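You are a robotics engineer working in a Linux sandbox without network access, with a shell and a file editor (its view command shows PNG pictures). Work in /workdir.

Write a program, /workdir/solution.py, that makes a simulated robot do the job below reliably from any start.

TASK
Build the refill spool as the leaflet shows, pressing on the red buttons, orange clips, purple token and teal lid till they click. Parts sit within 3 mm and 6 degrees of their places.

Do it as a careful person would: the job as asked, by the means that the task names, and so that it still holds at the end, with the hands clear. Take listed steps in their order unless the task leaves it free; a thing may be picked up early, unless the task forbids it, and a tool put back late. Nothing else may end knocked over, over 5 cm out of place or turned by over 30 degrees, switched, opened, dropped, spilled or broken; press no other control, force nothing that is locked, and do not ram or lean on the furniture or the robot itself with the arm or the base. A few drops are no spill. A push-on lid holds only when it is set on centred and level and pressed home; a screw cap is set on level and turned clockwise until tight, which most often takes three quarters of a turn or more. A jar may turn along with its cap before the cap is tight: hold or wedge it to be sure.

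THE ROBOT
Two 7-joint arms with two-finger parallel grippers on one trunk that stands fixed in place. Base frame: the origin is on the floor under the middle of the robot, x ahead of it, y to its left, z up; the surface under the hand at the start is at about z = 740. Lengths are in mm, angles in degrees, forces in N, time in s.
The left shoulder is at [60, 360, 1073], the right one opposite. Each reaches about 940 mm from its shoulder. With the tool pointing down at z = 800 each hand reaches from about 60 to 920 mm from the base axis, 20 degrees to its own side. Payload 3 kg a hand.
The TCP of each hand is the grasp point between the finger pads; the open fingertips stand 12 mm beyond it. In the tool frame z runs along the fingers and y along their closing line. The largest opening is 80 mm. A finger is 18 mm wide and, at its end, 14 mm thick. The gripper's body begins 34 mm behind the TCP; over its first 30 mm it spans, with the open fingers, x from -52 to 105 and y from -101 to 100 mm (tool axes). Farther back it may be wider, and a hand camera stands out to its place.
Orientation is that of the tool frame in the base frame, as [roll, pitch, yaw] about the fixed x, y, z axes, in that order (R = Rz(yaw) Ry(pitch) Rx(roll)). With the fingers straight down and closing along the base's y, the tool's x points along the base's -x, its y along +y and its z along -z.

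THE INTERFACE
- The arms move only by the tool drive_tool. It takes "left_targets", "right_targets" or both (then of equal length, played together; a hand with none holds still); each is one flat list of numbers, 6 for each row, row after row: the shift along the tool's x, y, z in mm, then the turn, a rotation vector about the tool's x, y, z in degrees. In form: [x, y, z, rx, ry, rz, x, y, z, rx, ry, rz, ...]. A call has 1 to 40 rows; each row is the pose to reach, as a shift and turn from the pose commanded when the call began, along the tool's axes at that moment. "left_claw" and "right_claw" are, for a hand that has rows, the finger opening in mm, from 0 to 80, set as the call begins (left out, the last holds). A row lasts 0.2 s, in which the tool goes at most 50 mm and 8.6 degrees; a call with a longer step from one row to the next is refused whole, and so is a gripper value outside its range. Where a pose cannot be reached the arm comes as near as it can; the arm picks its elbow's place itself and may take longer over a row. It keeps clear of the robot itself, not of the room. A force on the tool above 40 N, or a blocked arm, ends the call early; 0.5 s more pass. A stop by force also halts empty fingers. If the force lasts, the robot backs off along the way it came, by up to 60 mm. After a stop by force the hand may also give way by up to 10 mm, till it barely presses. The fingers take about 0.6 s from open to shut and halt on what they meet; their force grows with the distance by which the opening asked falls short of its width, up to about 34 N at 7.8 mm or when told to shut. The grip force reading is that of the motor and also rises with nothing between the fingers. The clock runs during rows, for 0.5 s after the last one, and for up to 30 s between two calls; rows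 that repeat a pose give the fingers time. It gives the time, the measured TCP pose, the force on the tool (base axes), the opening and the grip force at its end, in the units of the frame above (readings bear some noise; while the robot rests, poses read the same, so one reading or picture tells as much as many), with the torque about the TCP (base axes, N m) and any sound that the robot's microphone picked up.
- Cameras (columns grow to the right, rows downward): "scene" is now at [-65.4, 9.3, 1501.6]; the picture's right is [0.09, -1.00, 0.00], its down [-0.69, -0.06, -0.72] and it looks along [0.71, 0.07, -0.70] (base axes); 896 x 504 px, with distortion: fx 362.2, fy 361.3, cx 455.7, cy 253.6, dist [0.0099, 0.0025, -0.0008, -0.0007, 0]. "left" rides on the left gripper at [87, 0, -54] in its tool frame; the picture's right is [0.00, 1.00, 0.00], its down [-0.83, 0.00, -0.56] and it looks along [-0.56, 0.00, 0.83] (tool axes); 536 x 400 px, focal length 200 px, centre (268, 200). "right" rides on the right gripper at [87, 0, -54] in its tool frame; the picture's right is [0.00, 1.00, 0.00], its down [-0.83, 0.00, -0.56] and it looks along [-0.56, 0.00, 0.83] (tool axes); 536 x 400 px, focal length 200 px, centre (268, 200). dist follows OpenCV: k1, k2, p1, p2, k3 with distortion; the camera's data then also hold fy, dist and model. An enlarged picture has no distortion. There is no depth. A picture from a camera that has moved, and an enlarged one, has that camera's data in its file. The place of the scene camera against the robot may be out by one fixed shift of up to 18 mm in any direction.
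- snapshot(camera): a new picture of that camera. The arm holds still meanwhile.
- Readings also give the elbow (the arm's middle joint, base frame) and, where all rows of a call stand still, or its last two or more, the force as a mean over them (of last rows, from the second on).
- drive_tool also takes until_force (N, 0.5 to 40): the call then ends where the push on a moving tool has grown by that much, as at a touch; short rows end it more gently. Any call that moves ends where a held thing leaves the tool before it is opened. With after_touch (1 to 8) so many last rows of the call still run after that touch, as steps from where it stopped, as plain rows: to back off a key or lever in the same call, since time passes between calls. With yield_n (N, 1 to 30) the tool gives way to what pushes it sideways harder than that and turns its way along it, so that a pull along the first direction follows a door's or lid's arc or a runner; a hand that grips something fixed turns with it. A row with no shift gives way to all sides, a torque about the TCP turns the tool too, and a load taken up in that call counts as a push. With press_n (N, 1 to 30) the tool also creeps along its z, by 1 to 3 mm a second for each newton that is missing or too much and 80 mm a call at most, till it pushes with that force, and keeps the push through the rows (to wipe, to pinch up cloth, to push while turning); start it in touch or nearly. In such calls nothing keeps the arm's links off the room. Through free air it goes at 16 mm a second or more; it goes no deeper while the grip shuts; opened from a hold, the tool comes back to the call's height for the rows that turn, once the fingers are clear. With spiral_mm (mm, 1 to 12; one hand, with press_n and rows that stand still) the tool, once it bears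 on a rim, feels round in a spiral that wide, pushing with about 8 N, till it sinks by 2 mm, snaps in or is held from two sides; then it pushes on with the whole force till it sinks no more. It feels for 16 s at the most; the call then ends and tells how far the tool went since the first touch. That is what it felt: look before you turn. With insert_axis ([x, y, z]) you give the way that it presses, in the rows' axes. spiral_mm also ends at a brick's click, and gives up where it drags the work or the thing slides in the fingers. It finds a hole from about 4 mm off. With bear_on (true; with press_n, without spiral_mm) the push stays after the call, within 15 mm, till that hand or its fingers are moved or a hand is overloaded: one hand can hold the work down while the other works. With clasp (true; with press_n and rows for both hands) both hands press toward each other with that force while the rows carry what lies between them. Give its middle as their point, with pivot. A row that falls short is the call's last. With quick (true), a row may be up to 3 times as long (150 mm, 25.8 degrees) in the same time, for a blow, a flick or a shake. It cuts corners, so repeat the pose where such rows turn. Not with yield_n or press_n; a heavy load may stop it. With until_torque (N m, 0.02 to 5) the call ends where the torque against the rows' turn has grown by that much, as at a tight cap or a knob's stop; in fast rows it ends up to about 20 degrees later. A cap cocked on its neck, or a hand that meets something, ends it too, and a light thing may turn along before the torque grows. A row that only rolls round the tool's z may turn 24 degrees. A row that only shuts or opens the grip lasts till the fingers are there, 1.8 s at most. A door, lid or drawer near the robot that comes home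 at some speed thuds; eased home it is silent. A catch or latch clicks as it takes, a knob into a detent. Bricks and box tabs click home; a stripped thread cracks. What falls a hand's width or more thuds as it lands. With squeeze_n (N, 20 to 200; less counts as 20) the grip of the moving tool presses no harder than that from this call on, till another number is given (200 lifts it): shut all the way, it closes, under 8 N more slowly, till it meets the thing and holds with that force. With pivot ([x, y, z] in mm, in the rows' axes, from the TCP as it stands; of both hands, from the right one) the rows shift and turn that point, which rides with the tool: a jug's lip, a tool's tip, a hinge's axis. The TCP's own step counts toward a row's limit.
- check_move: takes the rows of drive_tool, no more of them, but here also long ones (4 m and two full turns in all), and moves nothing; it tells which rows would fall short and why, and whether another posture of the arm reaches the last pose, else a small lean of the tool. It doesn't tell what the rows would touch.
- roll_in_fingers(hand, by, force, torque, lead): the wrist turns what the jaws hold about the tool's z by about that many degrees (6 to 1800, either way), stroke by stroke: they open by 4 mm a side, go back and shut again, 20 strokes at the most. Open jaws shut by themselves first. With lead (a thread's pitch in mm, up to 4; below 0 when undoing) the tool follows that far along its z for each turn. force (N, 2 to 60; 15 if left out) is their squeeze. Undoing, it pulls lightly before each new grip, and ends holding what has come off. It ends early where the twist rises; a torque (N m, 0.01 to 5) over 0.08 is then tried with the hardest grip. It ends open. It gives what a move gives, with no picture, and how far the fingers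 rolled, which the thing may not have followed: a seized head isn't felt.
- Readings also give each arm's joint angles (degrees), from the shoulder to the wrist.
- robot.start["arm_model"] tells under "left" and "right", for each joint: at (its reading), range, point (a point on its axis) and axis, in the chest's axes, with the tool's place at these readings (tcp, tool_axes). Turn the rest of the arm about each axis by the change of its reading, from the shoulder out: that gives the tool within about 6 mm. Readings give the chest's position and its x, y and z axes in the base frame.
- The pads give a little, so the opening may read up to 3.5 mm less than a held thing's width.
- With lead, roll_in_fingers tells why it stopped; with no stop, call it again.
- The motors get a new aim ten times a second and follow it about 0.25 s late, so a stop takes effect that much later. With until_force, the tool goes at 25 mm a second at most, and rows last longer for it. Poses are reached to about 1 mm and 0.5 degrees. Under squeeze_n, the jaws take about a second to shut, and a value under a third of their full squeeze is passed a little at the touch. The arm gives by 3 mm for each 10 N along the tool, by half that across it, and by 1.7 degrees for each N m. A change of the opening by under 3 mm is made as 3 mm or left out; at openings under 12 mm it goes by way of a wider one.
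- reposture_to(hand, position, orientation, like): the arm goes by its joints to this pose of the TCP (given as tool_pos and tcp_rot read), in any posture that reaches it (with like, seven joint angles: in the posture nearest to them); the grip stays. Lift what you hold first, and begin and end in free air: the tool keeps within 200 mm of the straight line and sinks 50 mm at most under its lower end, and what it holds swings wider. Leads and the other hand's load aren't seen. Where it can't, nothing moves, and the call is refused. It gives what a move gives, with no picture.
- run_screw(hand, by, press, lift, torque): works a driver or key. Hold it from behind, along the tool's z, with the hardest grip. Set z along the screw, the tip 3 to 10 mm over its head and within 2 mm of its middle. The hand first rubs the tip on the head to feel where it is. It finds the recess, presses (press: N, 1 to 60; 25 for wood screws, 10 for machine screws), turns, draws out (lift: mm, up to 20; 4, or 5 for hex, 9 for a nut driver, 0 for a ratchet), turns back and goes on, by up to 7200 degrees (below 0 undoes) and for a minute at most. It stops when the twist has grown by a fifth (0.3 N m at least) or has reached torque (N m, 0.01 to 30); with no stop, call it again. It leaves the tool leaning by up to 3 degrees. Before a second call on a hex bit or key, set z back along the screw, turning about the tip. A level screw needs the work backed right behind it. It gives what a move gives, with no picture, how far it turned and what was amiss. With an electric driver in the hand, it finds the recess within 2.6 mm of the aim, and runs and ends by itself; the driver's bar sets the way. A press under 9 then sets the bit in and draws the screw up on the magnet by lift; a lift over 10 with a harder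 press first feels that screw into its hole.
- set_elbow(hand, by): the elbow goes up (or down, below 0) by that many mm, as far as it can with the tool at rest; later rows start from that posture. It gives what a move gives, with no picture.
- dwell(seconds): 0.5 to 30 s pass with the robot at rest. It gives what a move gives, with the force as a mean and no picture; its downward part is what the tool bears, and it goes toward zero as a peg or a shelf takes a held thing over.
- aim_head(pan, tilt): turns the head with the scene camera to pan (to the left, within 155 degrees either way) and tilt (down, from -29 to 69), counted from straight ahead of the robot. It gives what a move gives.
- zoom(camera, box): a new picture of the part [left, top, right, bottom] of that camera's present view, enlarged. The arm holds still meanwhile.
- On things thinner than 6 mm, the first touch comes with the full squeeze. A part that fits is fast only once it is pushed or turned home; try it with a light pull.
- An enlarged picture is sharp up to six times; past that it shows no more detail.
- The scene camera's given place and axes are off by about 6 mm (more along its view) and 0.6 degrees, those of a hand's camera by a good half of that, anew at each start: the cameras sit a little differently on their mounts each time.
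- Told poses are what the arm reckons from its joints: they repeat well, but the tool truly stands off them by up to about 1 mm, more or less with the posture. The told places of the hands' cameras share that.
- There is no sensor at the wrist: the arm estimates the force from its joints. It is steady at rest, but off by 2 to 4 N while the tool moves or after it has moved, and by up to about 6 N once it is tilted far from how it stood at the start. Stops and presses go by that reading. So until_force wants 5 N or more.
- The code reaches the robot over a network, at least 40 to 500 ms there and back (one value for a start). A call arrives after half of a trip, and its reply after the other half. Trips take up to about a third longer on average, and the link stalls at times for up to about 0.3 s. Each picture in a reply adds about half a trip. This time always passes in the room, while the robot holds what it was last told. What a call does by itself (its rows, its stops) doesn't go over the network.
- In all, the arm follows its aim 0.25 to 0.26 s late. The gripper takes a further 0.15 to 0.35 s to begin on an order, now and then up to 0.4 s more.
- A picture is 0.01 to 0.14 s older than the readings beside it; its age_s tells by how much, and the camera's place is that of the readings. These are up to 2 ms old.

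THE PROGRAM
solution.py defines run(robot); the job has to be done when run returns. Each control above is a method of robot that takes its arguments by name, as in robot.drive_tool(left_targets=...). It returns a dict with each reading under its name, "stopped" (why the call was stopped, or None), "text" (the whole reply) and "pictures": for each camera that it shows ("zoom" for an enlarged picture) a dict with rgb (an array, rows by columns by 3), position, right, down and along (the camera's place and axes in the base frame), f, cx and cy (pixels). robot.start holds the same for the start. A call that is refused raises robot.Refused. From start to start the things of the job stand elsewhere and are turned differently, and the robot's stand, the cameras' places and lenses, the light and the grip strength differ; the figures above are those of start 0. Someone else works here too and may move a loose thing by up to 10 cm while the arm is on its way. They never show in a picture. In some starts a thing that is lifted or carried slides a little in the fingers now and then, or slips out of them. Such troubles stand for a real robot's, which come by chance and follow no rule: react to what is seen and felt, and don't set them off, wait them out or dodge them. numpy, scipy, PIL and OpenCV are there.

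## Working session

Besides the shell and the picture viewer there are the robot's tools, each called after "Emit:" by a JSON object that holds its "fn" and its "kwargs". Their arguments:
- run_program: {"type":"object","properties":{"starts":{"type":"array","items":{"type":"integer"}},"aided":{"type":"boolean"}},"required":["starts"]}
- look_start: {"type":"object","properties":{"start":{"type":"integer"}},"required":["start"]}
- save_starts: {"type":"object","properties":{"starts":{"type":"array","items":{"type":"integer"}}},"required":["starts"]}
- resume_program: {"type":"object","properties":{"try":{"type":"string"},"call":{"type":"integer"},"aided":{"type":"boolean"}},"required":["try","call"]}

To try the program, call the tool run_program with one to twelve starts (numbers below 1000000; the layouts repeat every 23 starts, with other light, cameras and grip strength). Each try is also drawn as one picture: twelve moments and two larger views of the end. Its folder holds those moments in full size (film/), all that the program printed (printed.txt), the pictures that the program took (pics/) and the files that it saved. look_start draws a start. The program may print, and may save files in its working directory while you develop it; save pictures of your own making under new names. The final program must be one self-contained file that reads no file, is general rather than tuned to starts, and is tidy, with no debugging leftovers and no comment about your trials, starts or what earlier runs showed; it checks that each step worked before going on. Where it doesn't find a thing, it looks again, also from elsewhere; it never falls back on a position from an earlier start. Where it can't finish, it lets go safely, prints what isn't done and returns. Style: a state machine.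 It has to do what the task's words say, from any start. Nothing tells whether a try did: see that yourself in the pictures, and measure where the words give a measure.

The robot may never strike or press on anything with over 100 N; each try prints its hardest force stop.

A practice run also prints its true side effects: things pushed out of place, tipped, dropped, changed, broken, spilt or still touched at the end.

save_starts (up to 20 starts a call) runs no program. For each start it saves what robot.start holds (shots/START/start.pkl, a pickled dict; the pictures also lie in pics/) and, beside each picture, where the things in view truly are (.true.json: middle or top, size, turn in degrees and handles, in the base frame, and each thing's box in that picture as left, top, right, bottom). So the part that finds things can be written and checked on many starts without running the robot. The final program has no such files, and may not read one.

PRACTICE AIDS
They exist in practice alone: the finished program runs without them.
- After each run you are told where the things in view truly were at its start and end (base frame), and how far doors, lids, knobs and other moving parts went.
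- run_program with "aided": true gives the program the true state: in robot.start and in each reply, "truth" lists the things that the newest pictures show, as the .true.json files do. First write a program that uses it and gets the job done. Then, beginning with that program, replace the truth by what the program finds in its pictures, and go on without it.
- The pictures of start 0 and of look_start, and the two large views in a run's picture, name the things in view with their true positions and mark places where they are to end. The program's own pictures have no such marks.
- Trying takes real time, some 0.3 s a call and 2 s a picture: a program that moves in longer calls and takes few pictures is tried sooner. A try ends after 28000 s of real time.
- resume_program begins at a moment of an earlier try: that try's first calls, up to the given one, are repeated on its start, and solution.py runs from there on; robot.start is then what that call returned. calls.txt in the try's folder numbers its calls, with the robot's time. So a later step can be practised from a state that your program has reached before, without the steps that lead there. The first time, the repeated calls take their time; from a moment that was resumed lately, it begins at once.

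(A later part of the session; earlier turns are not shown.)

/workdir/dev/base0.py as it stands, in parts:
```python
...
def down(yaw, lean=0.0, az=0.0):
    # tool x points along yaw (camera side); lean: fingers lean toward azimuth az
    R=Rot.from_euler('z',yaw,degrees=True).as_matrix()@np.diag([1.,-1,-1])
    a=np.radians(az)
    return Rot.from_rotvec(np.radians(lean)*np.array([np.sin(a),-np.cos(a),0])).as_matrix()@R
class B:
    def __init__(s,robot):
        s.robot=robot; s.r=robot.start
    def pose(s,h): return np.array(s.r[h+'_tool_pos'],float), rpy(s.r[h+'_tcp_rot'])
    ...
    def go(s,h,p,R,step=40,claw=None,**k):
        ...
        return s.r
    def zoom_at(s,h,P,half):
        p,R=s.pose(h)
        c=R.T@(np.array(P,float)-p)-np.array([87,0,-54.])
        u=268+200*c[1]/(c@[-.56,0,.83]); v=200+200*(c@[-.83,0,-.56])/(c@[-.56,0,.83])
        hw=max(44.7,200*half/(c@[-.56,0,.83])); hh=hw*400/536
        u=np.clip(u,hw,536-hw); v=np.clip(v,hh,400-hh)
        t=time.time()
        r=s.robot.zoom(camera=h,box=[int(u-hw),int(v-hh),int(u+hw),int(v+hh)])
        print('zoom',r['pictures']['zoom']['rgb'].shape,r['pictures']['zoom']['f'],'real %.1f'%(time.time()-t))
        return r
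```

Emit:
{"fn": "run_program", "kwargs": {"starts": [0]}}

```text
start 0: the program ran to its end; ended at 30 s after 33 calls; force stops 0; side effects: none; picture: runs/003_start0/film.png
truly, at the start (base frame, mm): post flange middle [796.0, 93.0, 771.0], turned -66.0 degrees; hub stave middle [725.0, 250.0, 763.0], turned -71.0 degrees; hub stave middle [658.0, 315.0, 763.0], turned -89.0 degrees; hub stave middle [637.0, 256.0, 763.0], turned -97.0 degrees; hub stave middle [689.0, 406.0, 763.0], turned -74.0 degrees; refill coil middle [877.0, 329.0, 762.0], turned -92.0 degrees; collar flange middle [768.0, -144.0, 748.0], turned -79.0 degrees; drier sleeve middle [697.0, 506.0, 771.0], turned -104.0 degrees; silica gel cartridge middle [753.0, 347.0, 766.0], turned -80.0 degrees; lock button middle [629.0, 82.0, 746.0], turned -85.0 degrees; lock button middle [582.0, 109.0, 746.0], turned -96.0 degrees; lock button middle [621.0, -56.0, 746.0], turned -130.0 degrees; lock button middle [639.0, 2.0, 746.0], turned -60.0 degrees; vented lid middle [910.0, -300.0, 746.0], turned -74.0 degrees; strand clip middle [603.0, -215.0, 746.0], turned -81.0 degrees; strand clip middle [608.0, -255.0, 746.0], turned -99.0 degrees
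truly, at the end (base frame, mm): post flange middle [796.0, 93.0, 771.0], turned -66.0 degrees; hub stave middle [725.0, 250.0, 763.0], turned -71.0 degrees; hub stave middle [658.0, 315.0, 763.0], turned -89.0 degrees; hub stave middle [637.0, 256.0, 763.0], turned -97.0 degrees; hub stave middle [689.0, 406.0, 763.0], turned -74.0 degrees; refill coil middle [877.0, 329.0, 762.0], turned -92.0 degrees; collar flange middle [768.0, -144.0, 748.0], turned -79.0 degrees; drier sleeve middle [697.0, 506.0, 771.0], turned -104.0 degrees; silica gel cartridge middle [753.0, 347.0, 766.0], turned -80.0 degrees; lock button middle [629.0, 82.0, 746.0], turned -85.0 degrees; lock button middle [582.0, 109.0, 746.0], turned -96.0 degrees; lock button middle [621.0, -56.0, 746.0], turned -130.0 degrees; lock button middle [639.0, 2.0, 746.0], turned -60.0 degrees; vented lid middle [910.0, -300.0, 746.0], turned -74.0 degrees; strand clip middle [603.0, -215.0, 746.0], turned -81.0 degrees; strand clip middle [608.0, -255.0, 746.0], turned -99.0 degrees
4, 17.9, 115.3, -7.3, 48.3, -64.2] stop None t 5.9 real 1.6 []
go left [620 150 950] err [0.3 0.6 0.1] [-0.2 -0.1 -0.3] F [-0.6, -1.2, -1.4] w 80.0 q [-8.4, 19.1, 30.3, 115.2, -12.4, 48.8, -151.5] stop None t 8.9 real 2.3 []
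0.7929720878601074 taken
go left [700  93 880] err [-0.2 -0.4 -0.3] [-0.1  0.1  0.6] F [-0.8, -1.2, 0.5] w 80.0 q [1.8, 41.1, 25.2, 91.7, -20.7, 52.0, -145.0] stop None t 10.3 real 0.8 []
go left [780  93 860] err [ 0.3  0.2 -0.6] [-0.1  0.1  0. ] F [-1.0, -1.3, -1.7] w 80.0 q [6.2, 57.7, 22.9, 64.1, -21.6, 62.2, -150.5] stop None t 11.5 real 0.6 []
zoom (400, 536, 3) 405.8 real 1.1
zoom (400, 536, 3) 805.5 real 0.6
go left [790  93 860] err [0.7 0.1 0.7] [ 0.1  0.1 -0.1] F [-0.8, -0.2, -0.8] w 80.0 q [15.0, 58.2, 8.7, 59.5, -8.4, 63.0, -66.6] stop None t 14.7 real 1.4 []
zoom (400, 536, 3) 432.0 real 0.5
go left [790  93 860] err [-0.5 -0.4 -0.5] [ 0.  -0.2  0.1] F [-0.2, 0.6, -0.4] w 80.0 q [23.3, 57.6, -5.3, 60.5, 4.9, 62.0, 18.2] stop None t 17.8 real 1.4 []
zoom (400, 536, 3) 436.9 real 1.0
zoom (400, 536, 3) 878.1 real 0.6
left hand would fall short: row 4, 5, 6, 7, 8, 9 (row 4: the arm is stretched; short by 9.0 mm and 0.0 degrees; no clear posture reaches the last pose from here)
go left [670 300 850] err [0.5 0.2 0.6] [-0.1 -0.3 -0.2] F [0.2, -2.4, -0.5] w 80.0 q [14.3, 29.0, -8.9, 113.6, 7.2, 37.6, 0.6] stop None t 20.0 real 0.9 []
zoom (400, 536, 3) 824.0 real 0.6
zoom (400, 536, 3) 754.4 real 0.5
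go left [800 330 850] err [-0.1  0.6  0. ] [ 0.   0.4 -0.2] F [-0.2, -1.4, -0.7] w 80.0 q [8.1, 50.0, -8.1, 76.0, 7.6, 54.9, -1.7] stop None t 21.6 real 0.7 []
zoom (400, 536, 3) 719.0 real 0.5
zoom (400, 536, 3) 493.7 real 0.6
go left [740 500 850] err [-0.7 -0.9 -0.3] [-0.2 -0.   0.1] F [-0.8, -1.2, -0.5] w 80.0 q [-3.6, 41.2, -9.4, 92.2, 8.7, 47.4, -16.6] stop None t 23.4 real 0.8 []
zoom (400, 536, 3) 605.6 real 0.9
go right [ 790 -150  830] err [-0.1  0.   0.7] [-0.1  0.2  0. ] F [0.9, -0.1, -1.0] w 80.0 q [13.5, 55.7, 3.8, 68.3, -3.7, 56.4, 17.7] stop None t 25.8 real 1.1 []
zoom (400, 536, 3) 370.7 real 0.9
zoom (400, 536, 3) 1193.2 real 0.7
go right [ 660 -240  790] err [ 0.3 -0.8 -0.9] [ 0.1 -0.2  0. ] F [0.4, 0.9, -1.5] w 80.0 q [7.9, 36.0, 3.3, 112.5, -3.7, 31.3, 13.6] stop None t 27.7 real 0.8 []
zoom (400, 536, 3) 529.4 real 0.6
go right [640 -56 780] err [0.3 1.2 0.1] [-0.2 -0.1 -0. ] F [1.1, 0.9, -1.4] w 80.0 q [24.1, 42.8, 3.9, 101.2, -4.9, 36.1, 30.9] stop None t 29.4 real 0.8 []
zoom (400, 536, 3) 1193.2 real 1.1
```

```bash
cd /workdir; head -c 3500 runs/003_start0/printed.txt; ls runs/003_start0/pics | grep png; cat > dev/mont.py <<'EOF'
import sys,glob
from PIL import Image,ImageDraw
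def mont(files,out,cols=3,w=536,h=400):
    rows=(len(files)+cols-1)//cols
    W=Image.new('RGB',(cols*w,rows*h))
    for i,f in enumerate(files):
        im=Image.open(f).convert('RGB'); im.thumbnail((w,h))
        ImageDraw.Draw(im).text((3,3),f.split('/')[-1],fill=(255,255,0))
        W.paste(im,((i%cols)*w,(i//cols)*h))
    W.save(out)
if __name__=='__main__':
    mont(sys.argv[3:],sys.argv[1],int(sys.argv[2]))
EOF
ls runs; python3 dev/mont.py pics/m1.png 3 $(ls runs/003_start0/pics/*.png | tail -n +4 | head -9);python3 dev/mont.py pics/m2.png 3 $(ls runs/003_start0/pics/*.png | tail -n +13)
```

```text
['Refused', 'start']
go left [620 150 950] err [0.  0.2 0.6] [ 0.1  0.1 -0.1] F [0.0, -0.5, -0.2] w 80.0 q [14.2, 16.8, 6.6, 115.1, -2.6, 48.4, 22.2] stop None t 1.4 real 0.9 []
t: 1.4
left_tool_pos: [620.0, 150.2, 950.6]
left_tcp_rot: [179.9, -0.1, 179.9]
left_contact_force: [0.0, -0.5, -0.2]
left_ft_torque: [0.13, 0.03, -0.13]
left_width: 80.0
left_gripper_force: 0.0
left_joint angles: [14.2, 16.8, 6.6, 115.1, -2.6, 48.4, 22.2]
left_elbow: [222.1, 308.9, 1352.0]
right_tool_pos: [595.4, -276.9, 999.8]
right_tcp_rot: [-180.0, 0.0, -180.0]
right_contact_force: [0.4, -0.6, -1.2]
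right_ft_torque: [0.16, 0.02, -0.01]
right_width: 80.0
right_gripper_force: 0.1
right_joint angles: [5.7, 3.8, 3.1, 125.0, -0.3, 51.2, 9.0]
right_elbow: [162.0, -344.9, 1382.8]
left joints allow a turn about the tool's z of: [260.0, -100.0]
chest position: [-0.4, 0.0, 1072.9]
chest axes: [[1.0, 0.0, 0.0002], [0.0, 1.0, 0.0], [-0.0002, 0.0, 1.0]]
head pan, tilt: [5.4, 44.2]
dict_keys(['stopped', 'text', 't', 'left_tool_pos', 'left_tcp_rot', 'left_contact_force', 'left_ft_torque', 'left_width', 'left_gripper_force', 'left_joint angles', 'left_elbow', 'right_tool_pos', 'right_tcp_rot', 'right_contact_force', 'right_ft_torque', 'right_width', 'right_gripper_force', 'right_joint angles', 'right_elbow', "left joints allow a turn about the tool's z of", 'chest position', 'chest axes', 'head pan, tilt', 'pictures'])
go left [620 150 950] err [-0.1  0.3 -0.4] [-0.  0.  0.] F [-1.0, -0.4, -0.4] w 80.0 q [14.2, 16.7, 6.6, 115.4, -2.5, 48.0, 22.2] stop None t 2.2 real 0.4 []
go left [620 150 950] err [-0.1  0.2 -0.4] [-0.   0.  -0.1] F [-1.0, -0.4, -0.4] w 80.0 q [14.2, 16.7, 6.6, 115.4, -2.6, 48.0, 22.2] stop None t 2.9 real 0.4 []
go left [620 150 950] err [-0.2 -0.5  0.2] [ 0.2 -0.1  0.2] F [-1.5, -1.1, -1.7] w 80.0 q [3.6, 17.4, 17.9, 115.3, -7.3, 48.3, -64.2] stop None t 5.9 real 1.6 []
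go left [620 150 950] err [0.3 0.6 0.1] [-0.2 -0.1 -0.3] F [-0.6, -1.2, -1.4] w 80.0 q [-8.4, 19.1, 30.3, 115.2, -12.4, 48.8, -151.5] stop None t 8.9 real 2.3 []
0.7929720878601074 taken
go left [700  93 880] err [-0.2 -0.4 -0.3] [-0.1  0.1  0.6] F [-0.8, -1.2, 0.5] w 80.0 q [1.8, 41.1, 25.2, 91.7, -20.7, 52.0, -145.0] stop None t 10.3 real 0.8 []
go left [780  93 860] err [ 0.3  0.2 -0.6] [-0.1  0.1  0. ] F [-1.0, -1.3, -1.7] w 80.0 q [6.2, 57.7, 22.9, 64.1, -21.6, 62.2, -150.5] stop None t 11.5 real 0.6 []
zoom (400, 536, 3) 405.8 real 1.1
zoom (400, 536, 3) 805.5 real 0.6
go left [790  93 860] err [0.7 0.1 0.7] [ 0.1  0.1 -0.1] F [-0.8, -0.2, -0.8] w 80.0 q [15.0, 58.2, 8.7, 59.5, -8.4, 63.0, -66.6] stop None t 14.7 real 1.4 []
zoom (400, 536, 3) 432.0 real 0.5
go left [790  93 860] err [-0.5 -0.4 -0.5] [ 0.  -0.2  0.1] F [-0.2, 0.6, -0.4] w 80.0 q [23.3, 57.6, -5.3, 60.5, 4.9, 62.0, 18.2] stop None t 17.8 real 1.4 []
zoom (400, 536, 3) 436.9 real 1.0
zoom (400, 536, 3) 878.1 real 0.6
left hand would fall short: row 4, 5, 6, 7, 8, 9 (row 4: the arm is stretched; short by 9.0 mm and 0.0 degrees; no clear posture reaches the last pose from here)
go left [670 300 850] err [0.5 0.2 0.6] [-0.1 -0.3 -0.2] F [0.2, -2.4, -0.5] w 80.0 q [14.3, 29.0, -8.9, 113.6, 7.2, 37.6, 0.6] stop None t 20.0 real 0.9 []
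zoom (400, 536, 3) 824.0 real 0.6
zoom (400, 536, 3) 754.4 real 0.5
go left [800 330 850] err [-0.1  0.6  0. ] [ 0.   0.4 -0.2] F [-0.2, -1.4, -0.7] w 80.0 q [8.1, 50.0, -8.1, 76.0, 7.6, 54.9, -1.7] stop None t 21.6 real 0.7 []
zoom (400, 536, 3) 719.0 real 0.5
zoom (400, 536, 3) 493.7 real 0000_left.png
000_right.png
000_scene.png
007_left.png
011_zoom.png
012_zoom.png
014_zoom.png
017_zoom.png
018_zoom.png
019_zoom.png
022_zoom.png
023_zoom.png
025_zoom.png
026_zoom.png
029_zoom.png
031_zoom.png
032_zoom.png
034_zoom.png
037_zoom.png
038_zoom.png
001_start0
003_start0
```

View /workdir/pics/m1.png

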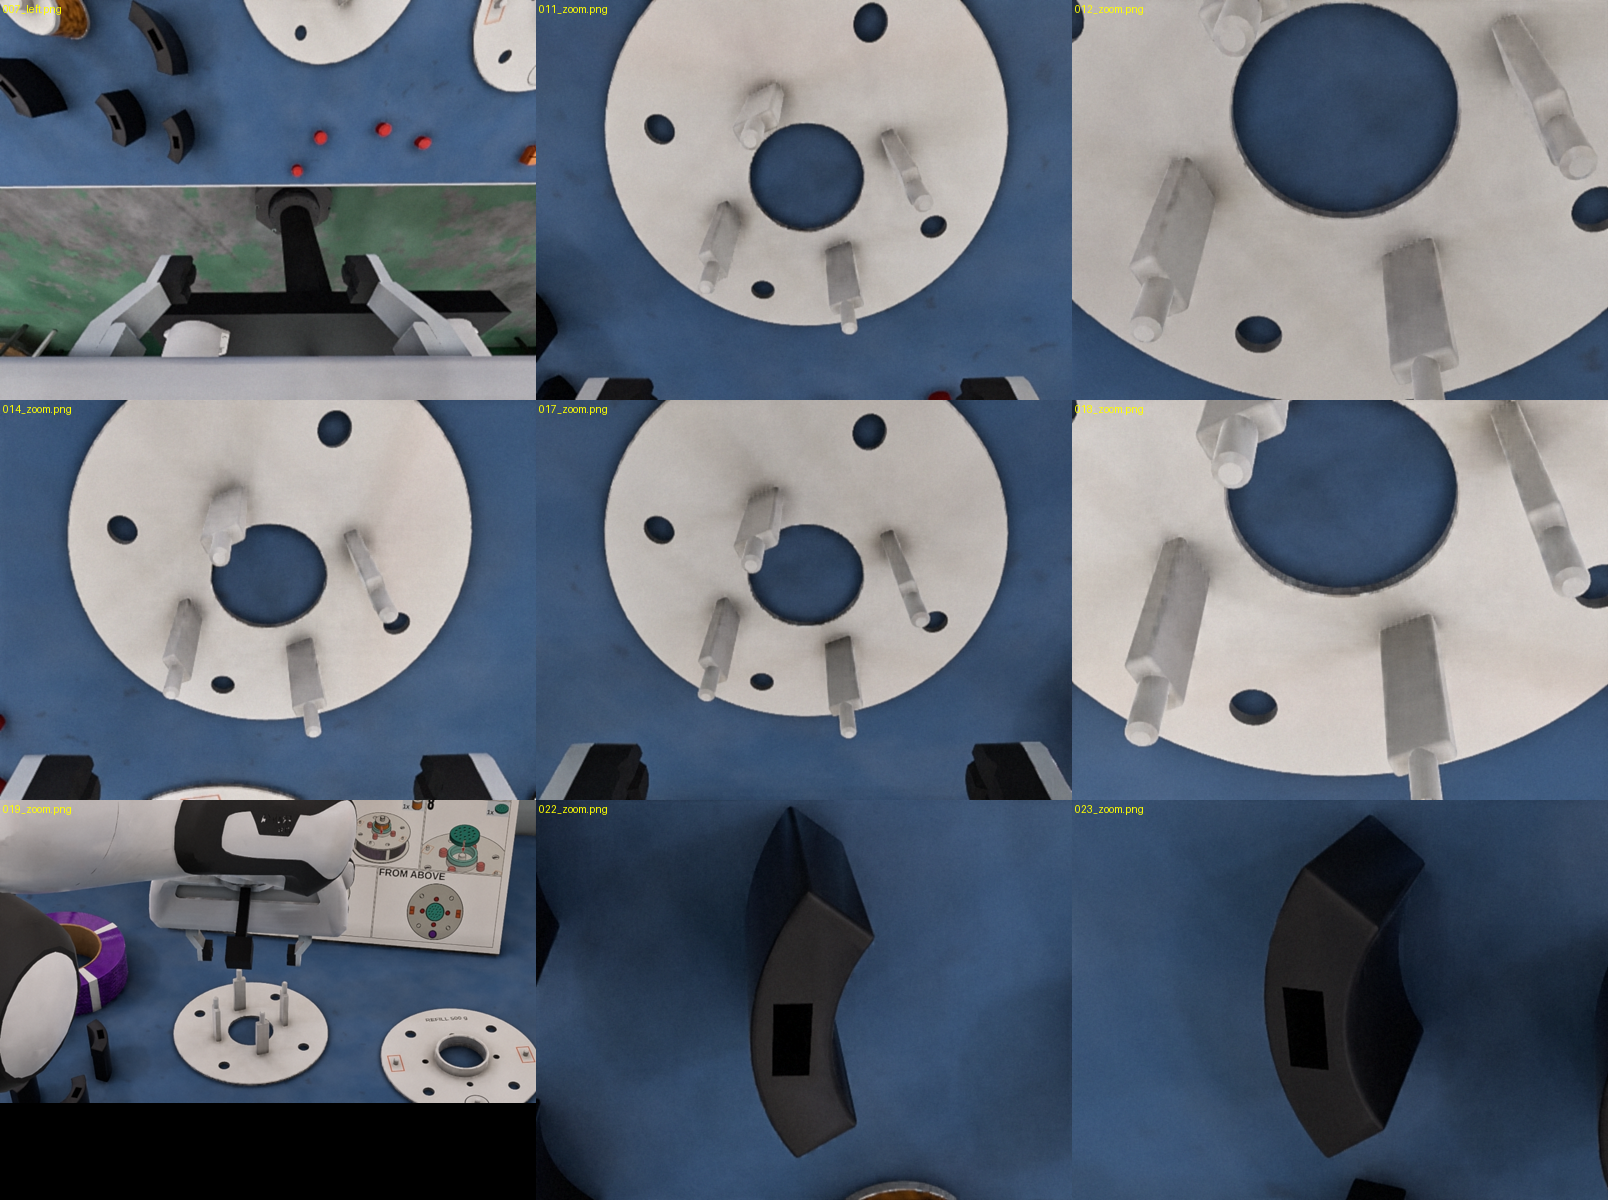

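View /workdir/pics/m2.png

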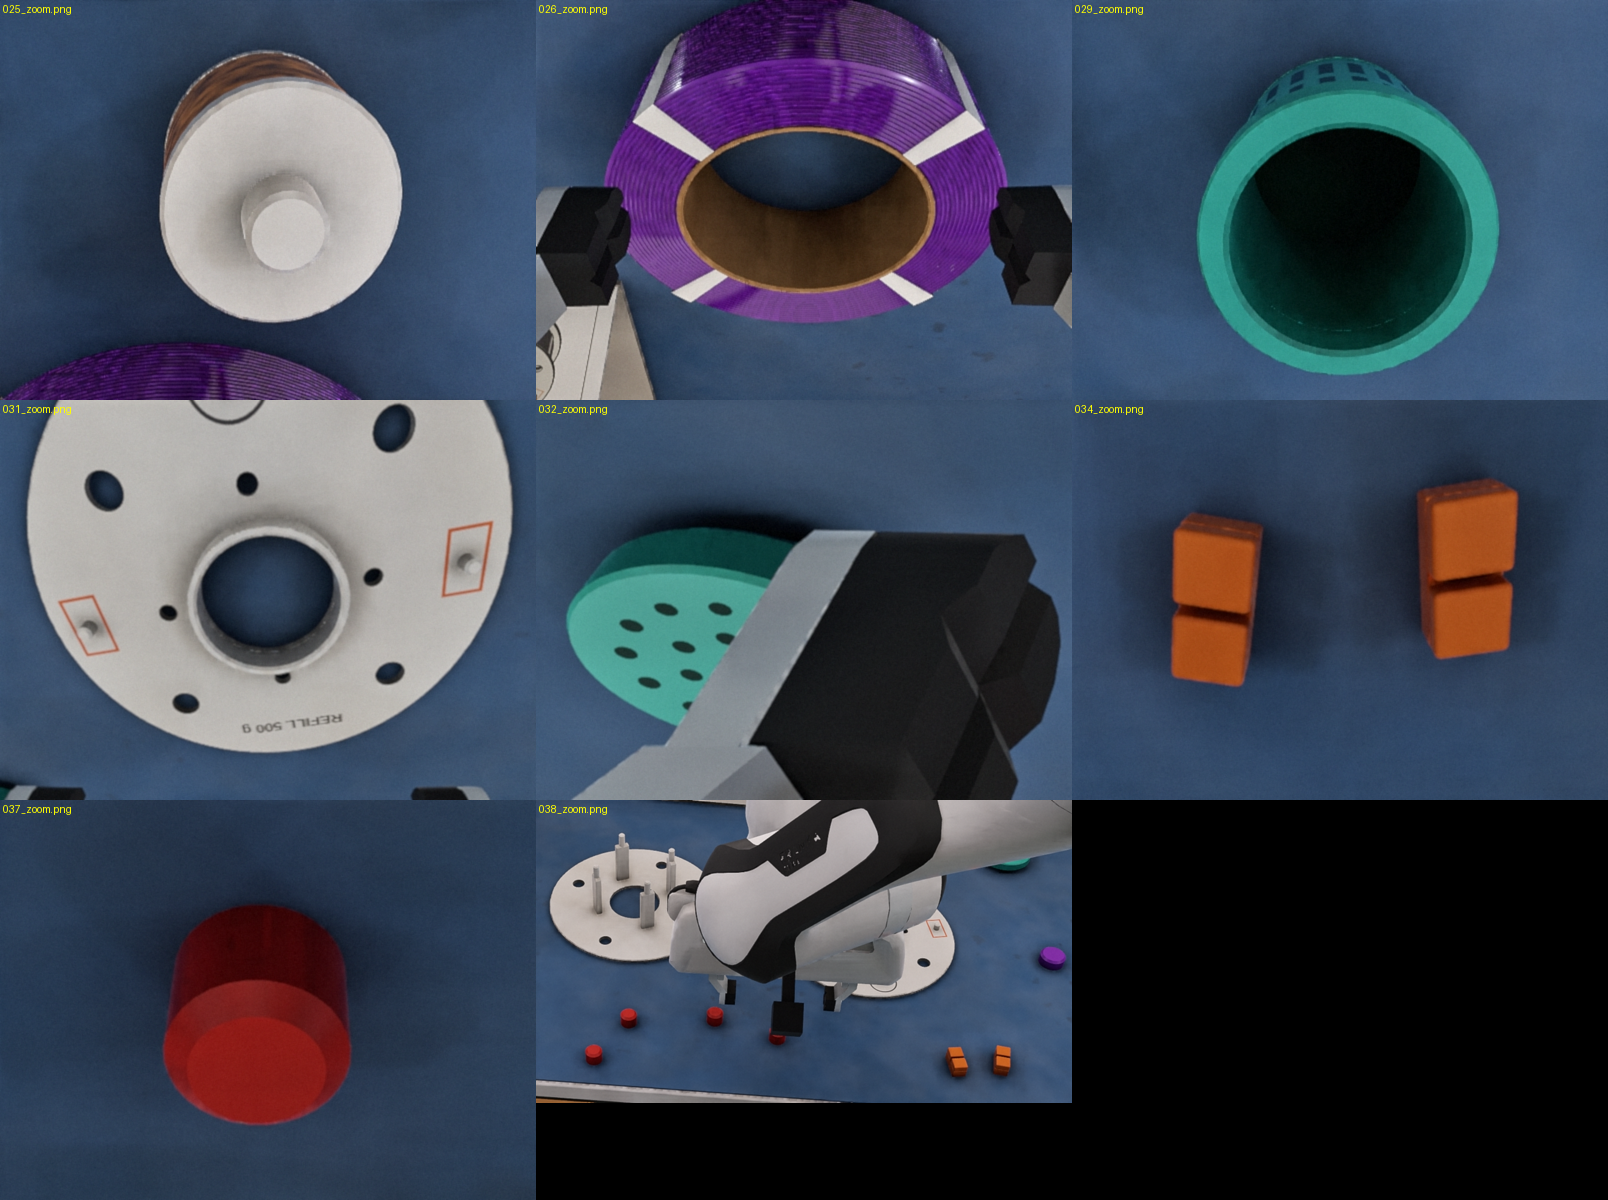

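```bash
cd /workdir; cat > dev/meas.py <<'EOF'
import numpy as np, json, cv2, pickle
from PIL import Image
from scipy.spatial.transform import Rotation as Rot
from scipy.optimize import least_squares
from scipy.ndimage import map_coordinates, gaussian_filter
def rpy(r): return Rot.from_euler('xyz',r,degrees=True).as_matrix()
def load(path):
    d=json.load(open(path+'.json')); d['rgb']=np.array(Image.open(path+'.png').convert('RGB'))
    M=np.array([d['right'],d['down'],d['along']]).T
    u,s,vt=np.linalg.svd(M); d['R']=u@vt; d['C']=np.array(d['position'],float)
    return d
def cam(d,cal):
    return d['C']+d['R']@cal[:3], d['R']@Rot.from_rotvec(np.radians(cal[3:6])).as_matrix()
def proj(d,cal,P):
    C,R=cam(d,cal); c=(P-C)@R
    return np.c_[d['cx']+d['f']*c[:,0]/c[:,2], d['cy']+d['f']*c[:,1]/c[:,2]]
def back(d,cal,uv,z):
    C,R=cam(d,cal); uv=np.atleast_2d(uv).astype(float)
    r=np.c_[(uv[:,0]-d['cx'])/d['f'],(uv[:,1]-d['cy'])/d['f'],np.ones(len(uv))]@R.T
    return C+r*((z-C[2])/r[:,2])[:,None]
def ortho(d,cal,c,z,half,res=0.2):
    n=int(2*half/res); g=(np.arange(n)-n/2)*res
    X,Y=np.meshgrid(g,g)
    P=np.c_[c[0]+X.ravel(),c[1]-Y.ravel(),np.full(n*n,z)]
    uv=proj(d,cal,P).astype(np.float32)
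    return cv2.remap(d['rgb'],uv[:,0].reshape(n,n),uv[:,1].reshape(n,n),cv2.INTER_CUBIC)
if __name__=='__main__':
    for s in range(12):
        d=pickle.load(open(f'shots/{s}/start.pkl','rb'))
        for h in ['left','right']:
            R=rpy(d[h+'_tcp_rot']); p=d['pictures'][h]
            print(s,h,np.round(R.T@(p['position']-np.array(d[h+'_tool_pos'])),2),np.round(R.T@p['along'],4),np.round(R.T@p['right'],4),p['f'],p['cx'],p['cy'])
    print(d['pictures']['scene'].keys())
    for s in range(3):
        d=pickle.load(open(f'shots/{s}/start.pkl','rb'))
        m=d['arm_model']['left']; P=np.array(m['point'])
        print(P[0],np.linalg.norm(P[3]-P[0]),np.linalg.norm(P[4]-P[3]),np.linalg.norm(P[6]-P[4]),np.linalg.norm(m['tcp']-P[6]))
EOF
python3 dev/meas.py; cat runs/003_start0/pics/011_zoom.json
```

```text
0 left [ 86.7   -0.75 -53.4 ] [-0.5624  0.0026  0.8269] [ 0.003  1.    -0.001] 199.9 268.0 200.0
0 right [ 86.09   0.7  -53.95] [-0.5629  0.0023  0.8265] [ 2.8e-03  1.0e+00 -8.0e-04] 199.9 268.0 200.0
1 left [ 85.6   0.5 -53.1] [-5.643e-01  1.000e-04  8.255e-01] [-7.e-04  1.e+00 -6.e-04] 199.9 268.0 200.0
1 right [ 8.709e+01  5.000e-02 -5.395e+01] [-5.645e-01 -1.000e-04  8.254e-01] [-1.e-03  1.e+00 -5.e-04] 199.9 268.0 200.0
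2 left [ 85.9   0.2 -53.4] [-0.5627  0.      0.8266] [-7.e-04  1.e+00 -4.e-04] 199.9 268.0 200.0
2 right [ 87.2   0.3 -54. ] [-5.624e-01  4.000e-04  8.268e-01] [-5.e-04  1.e+00 -9.e-04] 199.9 268.0 200.0
3 left [ 86.8    0.85 -53.4 ] [-5.621e-01 -5.000e-04  8.270e-01] [7.0e-04 1.0e+00 1.1e-03] 199.9 268.0 200.0
3 right [ 87.    -1.15 -54.  ] [-5.623e-01 -4.000e-04  8.269e-01] [0.001  1.     0.0012] 199.9 268.0 200.0
4 left [ 87.19  -0.75 -53.25] [-0.5623 -0.0009  0.8269] [-8.e-04  1.e+00  5.e-04] 199.9 268.0 200.0
4 right [ 85.61   0.25 -53.75] [-5.618e-01  7.000e-04  8.274e-01] [ 4.e-04  1.e+00 -4.e-04] 199.9 268.0 200.0
5 left [ 86.8  -0.5 -53.6] [-5.615e-01 -7.000e-04  8.275e-01] [-2.1e-03  1.0e+00 -5.0e-04] 199.9 268.0 200.0
5 right [ 85.9   0.4 -53.6] [-5.622e-01 -8.000e-04  8.270e-01] [-2.7e-03  1.0e+00 -8.0e-04] 199.9 268.0 200.0
6 left [ 85.9   -1.05 -53.5 ] [-0.5608 -0.      0.828 ] [-3.e-04  1.e+00 -1.e-04] 199.9 268.0 200.0
6 right [ 86.5   0.9 -53.8] [-0.5614 -0.0011  0.8275] [-1.7e-03  1.0e+00  1.0e-04] 199.9 268.0 200.0
7 left [ 86.9  -0.7 -53.5] [-5.637e-01  3.000e-04  8.259e-01] [5.e-04 1.e+00 0.e+00] 199.9 268.0 200.0
7 right [ 85.79   0.45 -53.65] [-5.630e-01 -1.000e-04  8.264e-01] [8.e-04 1.e+00 7.e-04] 199.9 268.0 200.0
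8 left [ 86.69  -0.64 -53.45] [-5.621e-01 -6.000e-04  8.270e-01] [-1.e-03  1.e+00  2.e-04] 199.9 268.0 200.0
8 right [ 86.3   0.5 -53.9] [-0.5614 -0.0013  0.8276] [-1.3e-03  1.0e+00  6.0e-04] 199.9 268.0 200.0
9 left [ 87.29  -0.48 -53.59] [-5.615e-01  2.000e-04  8.274e-01] [-0.0014  1.     -0.0012] 199.9 268.0 200.0
9 right [ 85.6   0.6 -54.1] [-5.623e-01 -7.000e-04  8.270e-01] [-0.0013  1.      0.    ] 199.9 268.0 200.0
10 left [ 86.4  -0.7 -53.3] [-0.5633 -0.0013  0.8263] [-2.e-03  1.e+00  2.e-04] 199.9 268.0 200.0
10 right [ 86.7   0.9 -53.9] [-0.5626 -0.0014  0.8268] [-1.6e-03  1.0e+00  7.0e-04] 199.9 268.0 200.0
11 left [ 85.8  -0.3 -53.4] [-5.620e-01  4.000e-04  8.271e-01] [ 1.e-04  1.e+00 -4.e-04] 199.9 268.0 200.0
11 right [ 87.1   0.7 -54.1] [-5.619e-01  3.000e-04  8.273e-01] [-1.e-04  1.e+00 -3.e-04] 199.9 268.0 200.0
dict_keys(['position', 'right', 'down', 'along', 'f', 'cx', 'cy', 'fy', 'dist', 'model', 'age_s', 'rgb'])
[ 60. 360.   0.] 326.56066817668045 392.75048058532025 138.52472703456232 100.0
[ 60. 360.   0.] 326.56028539918935 392.77709963794985 138.54183483699072 100.0
[ 60. 360.   0.] 326.5478984773903 392.77629765554843 138.53797313372246 100.0
{"position": [866.5, 92.4, 912.6], "right": [0.003, -1.0, 0.0005], "down": [-0.8265, -0.0022, 0.563], "along": [-0.563, -0.0021, -0.8265], "f": 405.8, "cx": 269.0, "cy": 266.0, "age_s": 0.03}
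```

```bash
cd /workdir; python3 - <<'EOF'
s=open('dev/base0.py').read()
s=s.replace("        print('zoom',r['pictures']['zoom']['rgb'].shape,r['pictures']['zoom']['f'],'real %.1f'%(time.time()-t))\n",
"        s.log.append(dict(tag=tag,hand=h,pos=p,R=R,w=s.r[h+'_width'],q=s.r[h+'_joint angles'],pic=r['pictures']['zoom'],keys=list(r.keys())))\n        pickle.dump(s.log,open('log.pkl','wb'))\n")
s=s.replace("def zoom_at(s,h,P,half):","def zoom_at(s,h,P,half,tag=''):").replace("s.robot=robot; s.r=robot.start","s.robot=robot; s.r=robot.start; s.log=[]")
s+='''
    def look(s,h,P,yaw,dist,half,tag,lean=0,az=0,off=0):
        # camera at dist from P, P seen off degrees below the optical axis
        R=down(yaw,lean,az); a=np.radians(34.2+off)
        loc=np.array([86.5,0,-53.6])+dist*np.array([-np.sin(a),0,np.cos(a)])
        s.go(h,np.array(P)-R@loc,R)
        s.robot.dwell(seconds=0.5)
        s.r=s.robot.dwell(seconds=0.5)
        return s.zoom_at(h,P,half,tag)
'''
open('dev/base0.py','w').write(s)
EOF
cat dev/base0.py > solution.py; cat >> solution.py <<'EOF'
def run(robot):
    b=B(robot)
    P=[796,93,745]
    for yaw in [180,135,90,45,0]:
        b.look('left',P,yaw,200,115,'post',off=-8 if yaw>100 else -15 if yaw>60 else 0)
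    b.go('left',[740,93,900],down(90))
    b.look('left',P,180,260,110,'post',lean=15)
    b.look('left',P,180,230,110,'post',lean=25)
    b.zoom_at('left',[796,93,780],60,'postz')
    b.look('left',P,180,200,120,'post',off=-20)
    b.zoom_at('left',[796-36,93-16,790],20,'pin')
    b.look('left',[658,315,786],180,130,45,'stave',off=-25)
    b.look('left',[658,315,786],90,130,45,'stave',off=-10)
    b.look('left',[658,315,770],90,170,50,'stave',off=10)
    b.look('left',[877,329,784],180,200,110,'coil',off=0)
    b.look('left',[753,347,780],180,170,45,'cart',off=0,lean=20)
    b.look('left',[753,347,780],180,140,45,'cart',off=-20)
    b.look('left',[697,506,780],180,170,55,'sleeve',off=0,lean=20)
    b.look('left',[697,506,800],180,140,45,'sleeve',off=-30)
    b.go('left',[600,400,950],down(180))
    P=[768,-144,745]
    for yaw in [180,225,135,90,0]:
        b.look('right',P,yaw,190,115,'collar',off=-8)
    b.go('right',[740,-144,900],down(90))
    b.look('right',P,180,230,110,'collar',lean=25)
    b.zoom_at('right',P,50,'collarz')
    b.look('right',[910,-300,750],180,170,40,'lid',lean=10,off=3)
    b.look('right',[910,-300,750],180,170,40,'lid',lean=35,off=3)
    b.look('right',[768,-310,750],180,130,30,'token',off=0)
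    b.look('right',[608,-255,750],180,110,20,'clip',off=0)
    b.look('right',[608,-255,750],90,130,20,'clip',off=5,lean=15,az=-90)
    b.look('right',[621,-56,750],180,130,20,'button',off=5,lean=15)
    b.go('right',[700,-380,800],down(180),claw=0)
    robot.snapshot(camera='right')
    b.go('right',[700,-380,760],down(180))
    r=b.go('right',[700,-380,745],down(180),step=2,until_force=6)
    print(r['text'])
    print(robot.dwell(seconds=1)['text'])
    b.go('right',[700,-380,800],down(180))
    b.go('right',[700,-380,800],down(180))
EOF
```

```text
(no output)
```

Emit:
{"fn": "run_program", "kwargs": {"starts": [0]}}

```text
start 0: the program ran to its end; ended at 137 s after 125 calls; force stops 0; side effects: none; picture: runs/004_start0/film.png
truly, at the start (base frame, mm): post flange middle [796.0, 93.0, 771.0], turned -66.0 degrees; hub stave middle [725.0, 250.0, 763.0], turned -71.0 degrees; hub stave middle [658.0, 315.0, 763.0], turned -89.0 degrees; hub stave middle [637.0, 256.0, 763.0], turned -97.0 degrees; hub stave middle [689.0, 406.0, 763.0], turned -74.0 degrees; refill coil middle [877.0, 329.0, 762.0], turned -92.0 degrees; collar flange middle [768.0, -144.0, 748.0], turned -79.0 degrees; drier sleeve middle [697.0, 506.0, 771.0], turned -104.0 degrees; silica gel cartridge middle [753.0, 347.0, 766.0], turned -80.0 degrees; lock button middle [629.0, 82.0, 746.0], turned -85.0 degrees; lock button middle [582.0, 109.0, 746.0], turned -96.0 degrees; lock button middle [621.0, -56.0, 746.0], turned -130.0 degrees; lock button middle [639.0, 2.0, 746.0], turned -60.0 degrees; vented lid middle [910.0, -300.0, 746.0], turned -74.0 degrees; strand clip middle [603.0, -215.0, 746.0], turned -81.0 degrees; strand clip middle [608.0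, -255.0, 746.0], turned -99.0 degrees
truly, at the end (base frame, mm): post flange middle [796.0, 93.0, 771.0], turned -66.0 degrees; hub stave middle [725.0, 250.0, 763.0], turned -71.0 degrees; hub stave middle [658.0, 315.0, 763.0], turned -89.0 degrees; hub stave middle [637.0, 256.0, 763.0], turned -97.0 degrees; hub stave middle [689.0, 406.0, 763.0], turned -74.0 degrees; refill coil middle [877.0, 329.0, 762.0], turned -92.0 degrees; collar flange middle [768.0, -144.0, 748.0], turned -79.0 degrees; drier sleeve middle [697.0, 506.0, 771.0], turned -104.0 degrees; silica gel cartridge middle [753.0, 347.0, 766.0], turned -80.0 degrees; lock button middle [629.0, 82.0, 746.0], turned -85.0 degrees; lock button middle [582.0, 109.0, 746.0], turned -96.0 degrees; lock button middle [621.0, -56.0, 746.0], turned -130.0 degrees; lock button middle [639.0, 2.0, 746.0], turned -60.0 degrees; vented lid middle [910.0, -300.0, 746.0], turned -74.0 degrees; strand clip middle [603.0, -215.0, 746.0], turned -81.0 degrees; strand clip middle [608.0, -255.0, 746.0], turned -99.0 degrees
-1.2, -0.6, -1.2] w 0.0 q [53.9, 78.6, -68.3, 98.7, 81.6, 67.0, -40.5] stop None t 131.6 real 0.5 []
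go right [ 700 -380  745] err [0.5 0.2 7. ] [-0.3 -0.   0.1] F [-0.2, -0.3, -1.9] w 0.0 q [53.4, 79.2, -67.4, 98.0, 81.4, 66.2, -40.7] stop stopped in row 8 (right hand): the force on the tool changed by as much as was asked; the commanded pose now lies on the row's line, as far along as the tool got t 133.9 real 1.0 []
t: 133.9
left_tool_pos: [600.2, 400.5, 950.8]
left_tcp_rot: [-179.8, 0.0, 179.8]
left_contact_force: [-1.2, -1.1, -0.9]
left_ft_torque: [0.12, -0.09, 0.02]
left_width: 80.0
left_gripper_force: 0.1
left_joint angles: [-5.7, 8.1, 1.4, 127.5, 0.0, 44.5, -4.4]
left_elbow: [186.0, 370.2, 1374.0]
right_tool_pos: [700.5, -379.8, 752.0]
right_tcp_rot: [-179.7, 0.0, -179.9]
right_contact_force: [-0.2, -0.3, -1.9]
right_ft_torque: [-0.01, 0.11, 0.16]
right_width: 0.0
right_gripper_force: 26.6
right_joint angles: [53.4, 79.2, -67.4, 98.0, 81.4, 66.2, -40.7]
right_elbow: [310.0, -151.1, 1100.8]
right joints allow a turn about the tool's z of: [160.0, -170.0]
chest position: [-0.2, 0.0, 1072.9]
chest axes: [[1.0, 0.0, 0.0], [0.0, 1.0, 0.0], [0.0, 0.0, 1.0]]
head pan, tilt: [5.4, 44.2]
stopped in row 8 (right hand): the force on the tool changed by as much as was asked; the commanded pose now lies on the row's line, as far along as the tool got
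t: 135.4
left_tool_pos: [600.2, 400.5, 950.8]
left_tcp_rot: [-179.8, 0.0, 179.8]
left_contact_force: [-1.3, -1.0, -0.9]
left_mean force: [-1.21, -1.08, -0.94]
left_ft_torque: [0.11, -0.1, 0.02]
left_width: 80.0
left_gripper_force: 0.0
left_joint angles: [-5.7, 8.1, 1.4, 127.5, 0.0, 44.5, -4.4]
left_elbow: [186.0, 370.2, 1374.0]
right_tool_pos: [700.6, -379.7, 752.0]
right_tcp_rot: [-179.7, 0.0, -179.9]
right_contact_force: [-0.2, 0.0, -2.2]
right_mean force: [-0.25, -0.13, -2.06]
right_ft_torque: [-0.02, 0.11, 0.16]
right_width: 0.0
right_gripper_force: 26.5
right_joint angles: [53.4, 79.2, -67.4, 98.0, 81.4, 66.2, -40.7]
right_elbow: [310.0, -151.1, 1100.8]
chest position: [-0.2, 0.0, 1072.9]
chest axes: [[1.0, 0.0, 0.0], [0.0, 1.0, 0.0], [0.0, 0.0, 1.0]]
head pan, tilt: [5.4, 44.2]
go right [ 700 -380  800] err [-0.6 -0.5 -0.7] [ 0.3 -0.2  0.1] F [-1.1, -0.3, -1.9] w 0.0 q [55.3, 75.5, -71.2, 100.4, 78.7, 69.4, -40.8] stop None t 136.4 real 0.5 []
go right [ 700 -380  800] err [ 0.6 -0.4  0.3] [-0.3  0.3  0.1] F [-1.5, -0.2, -1.3] w 0.0 q [55.2, 75.7, -71.3, 99.8, 77.8, 69.7, -40.2] stop None t 137.2 real 0.4 []
```

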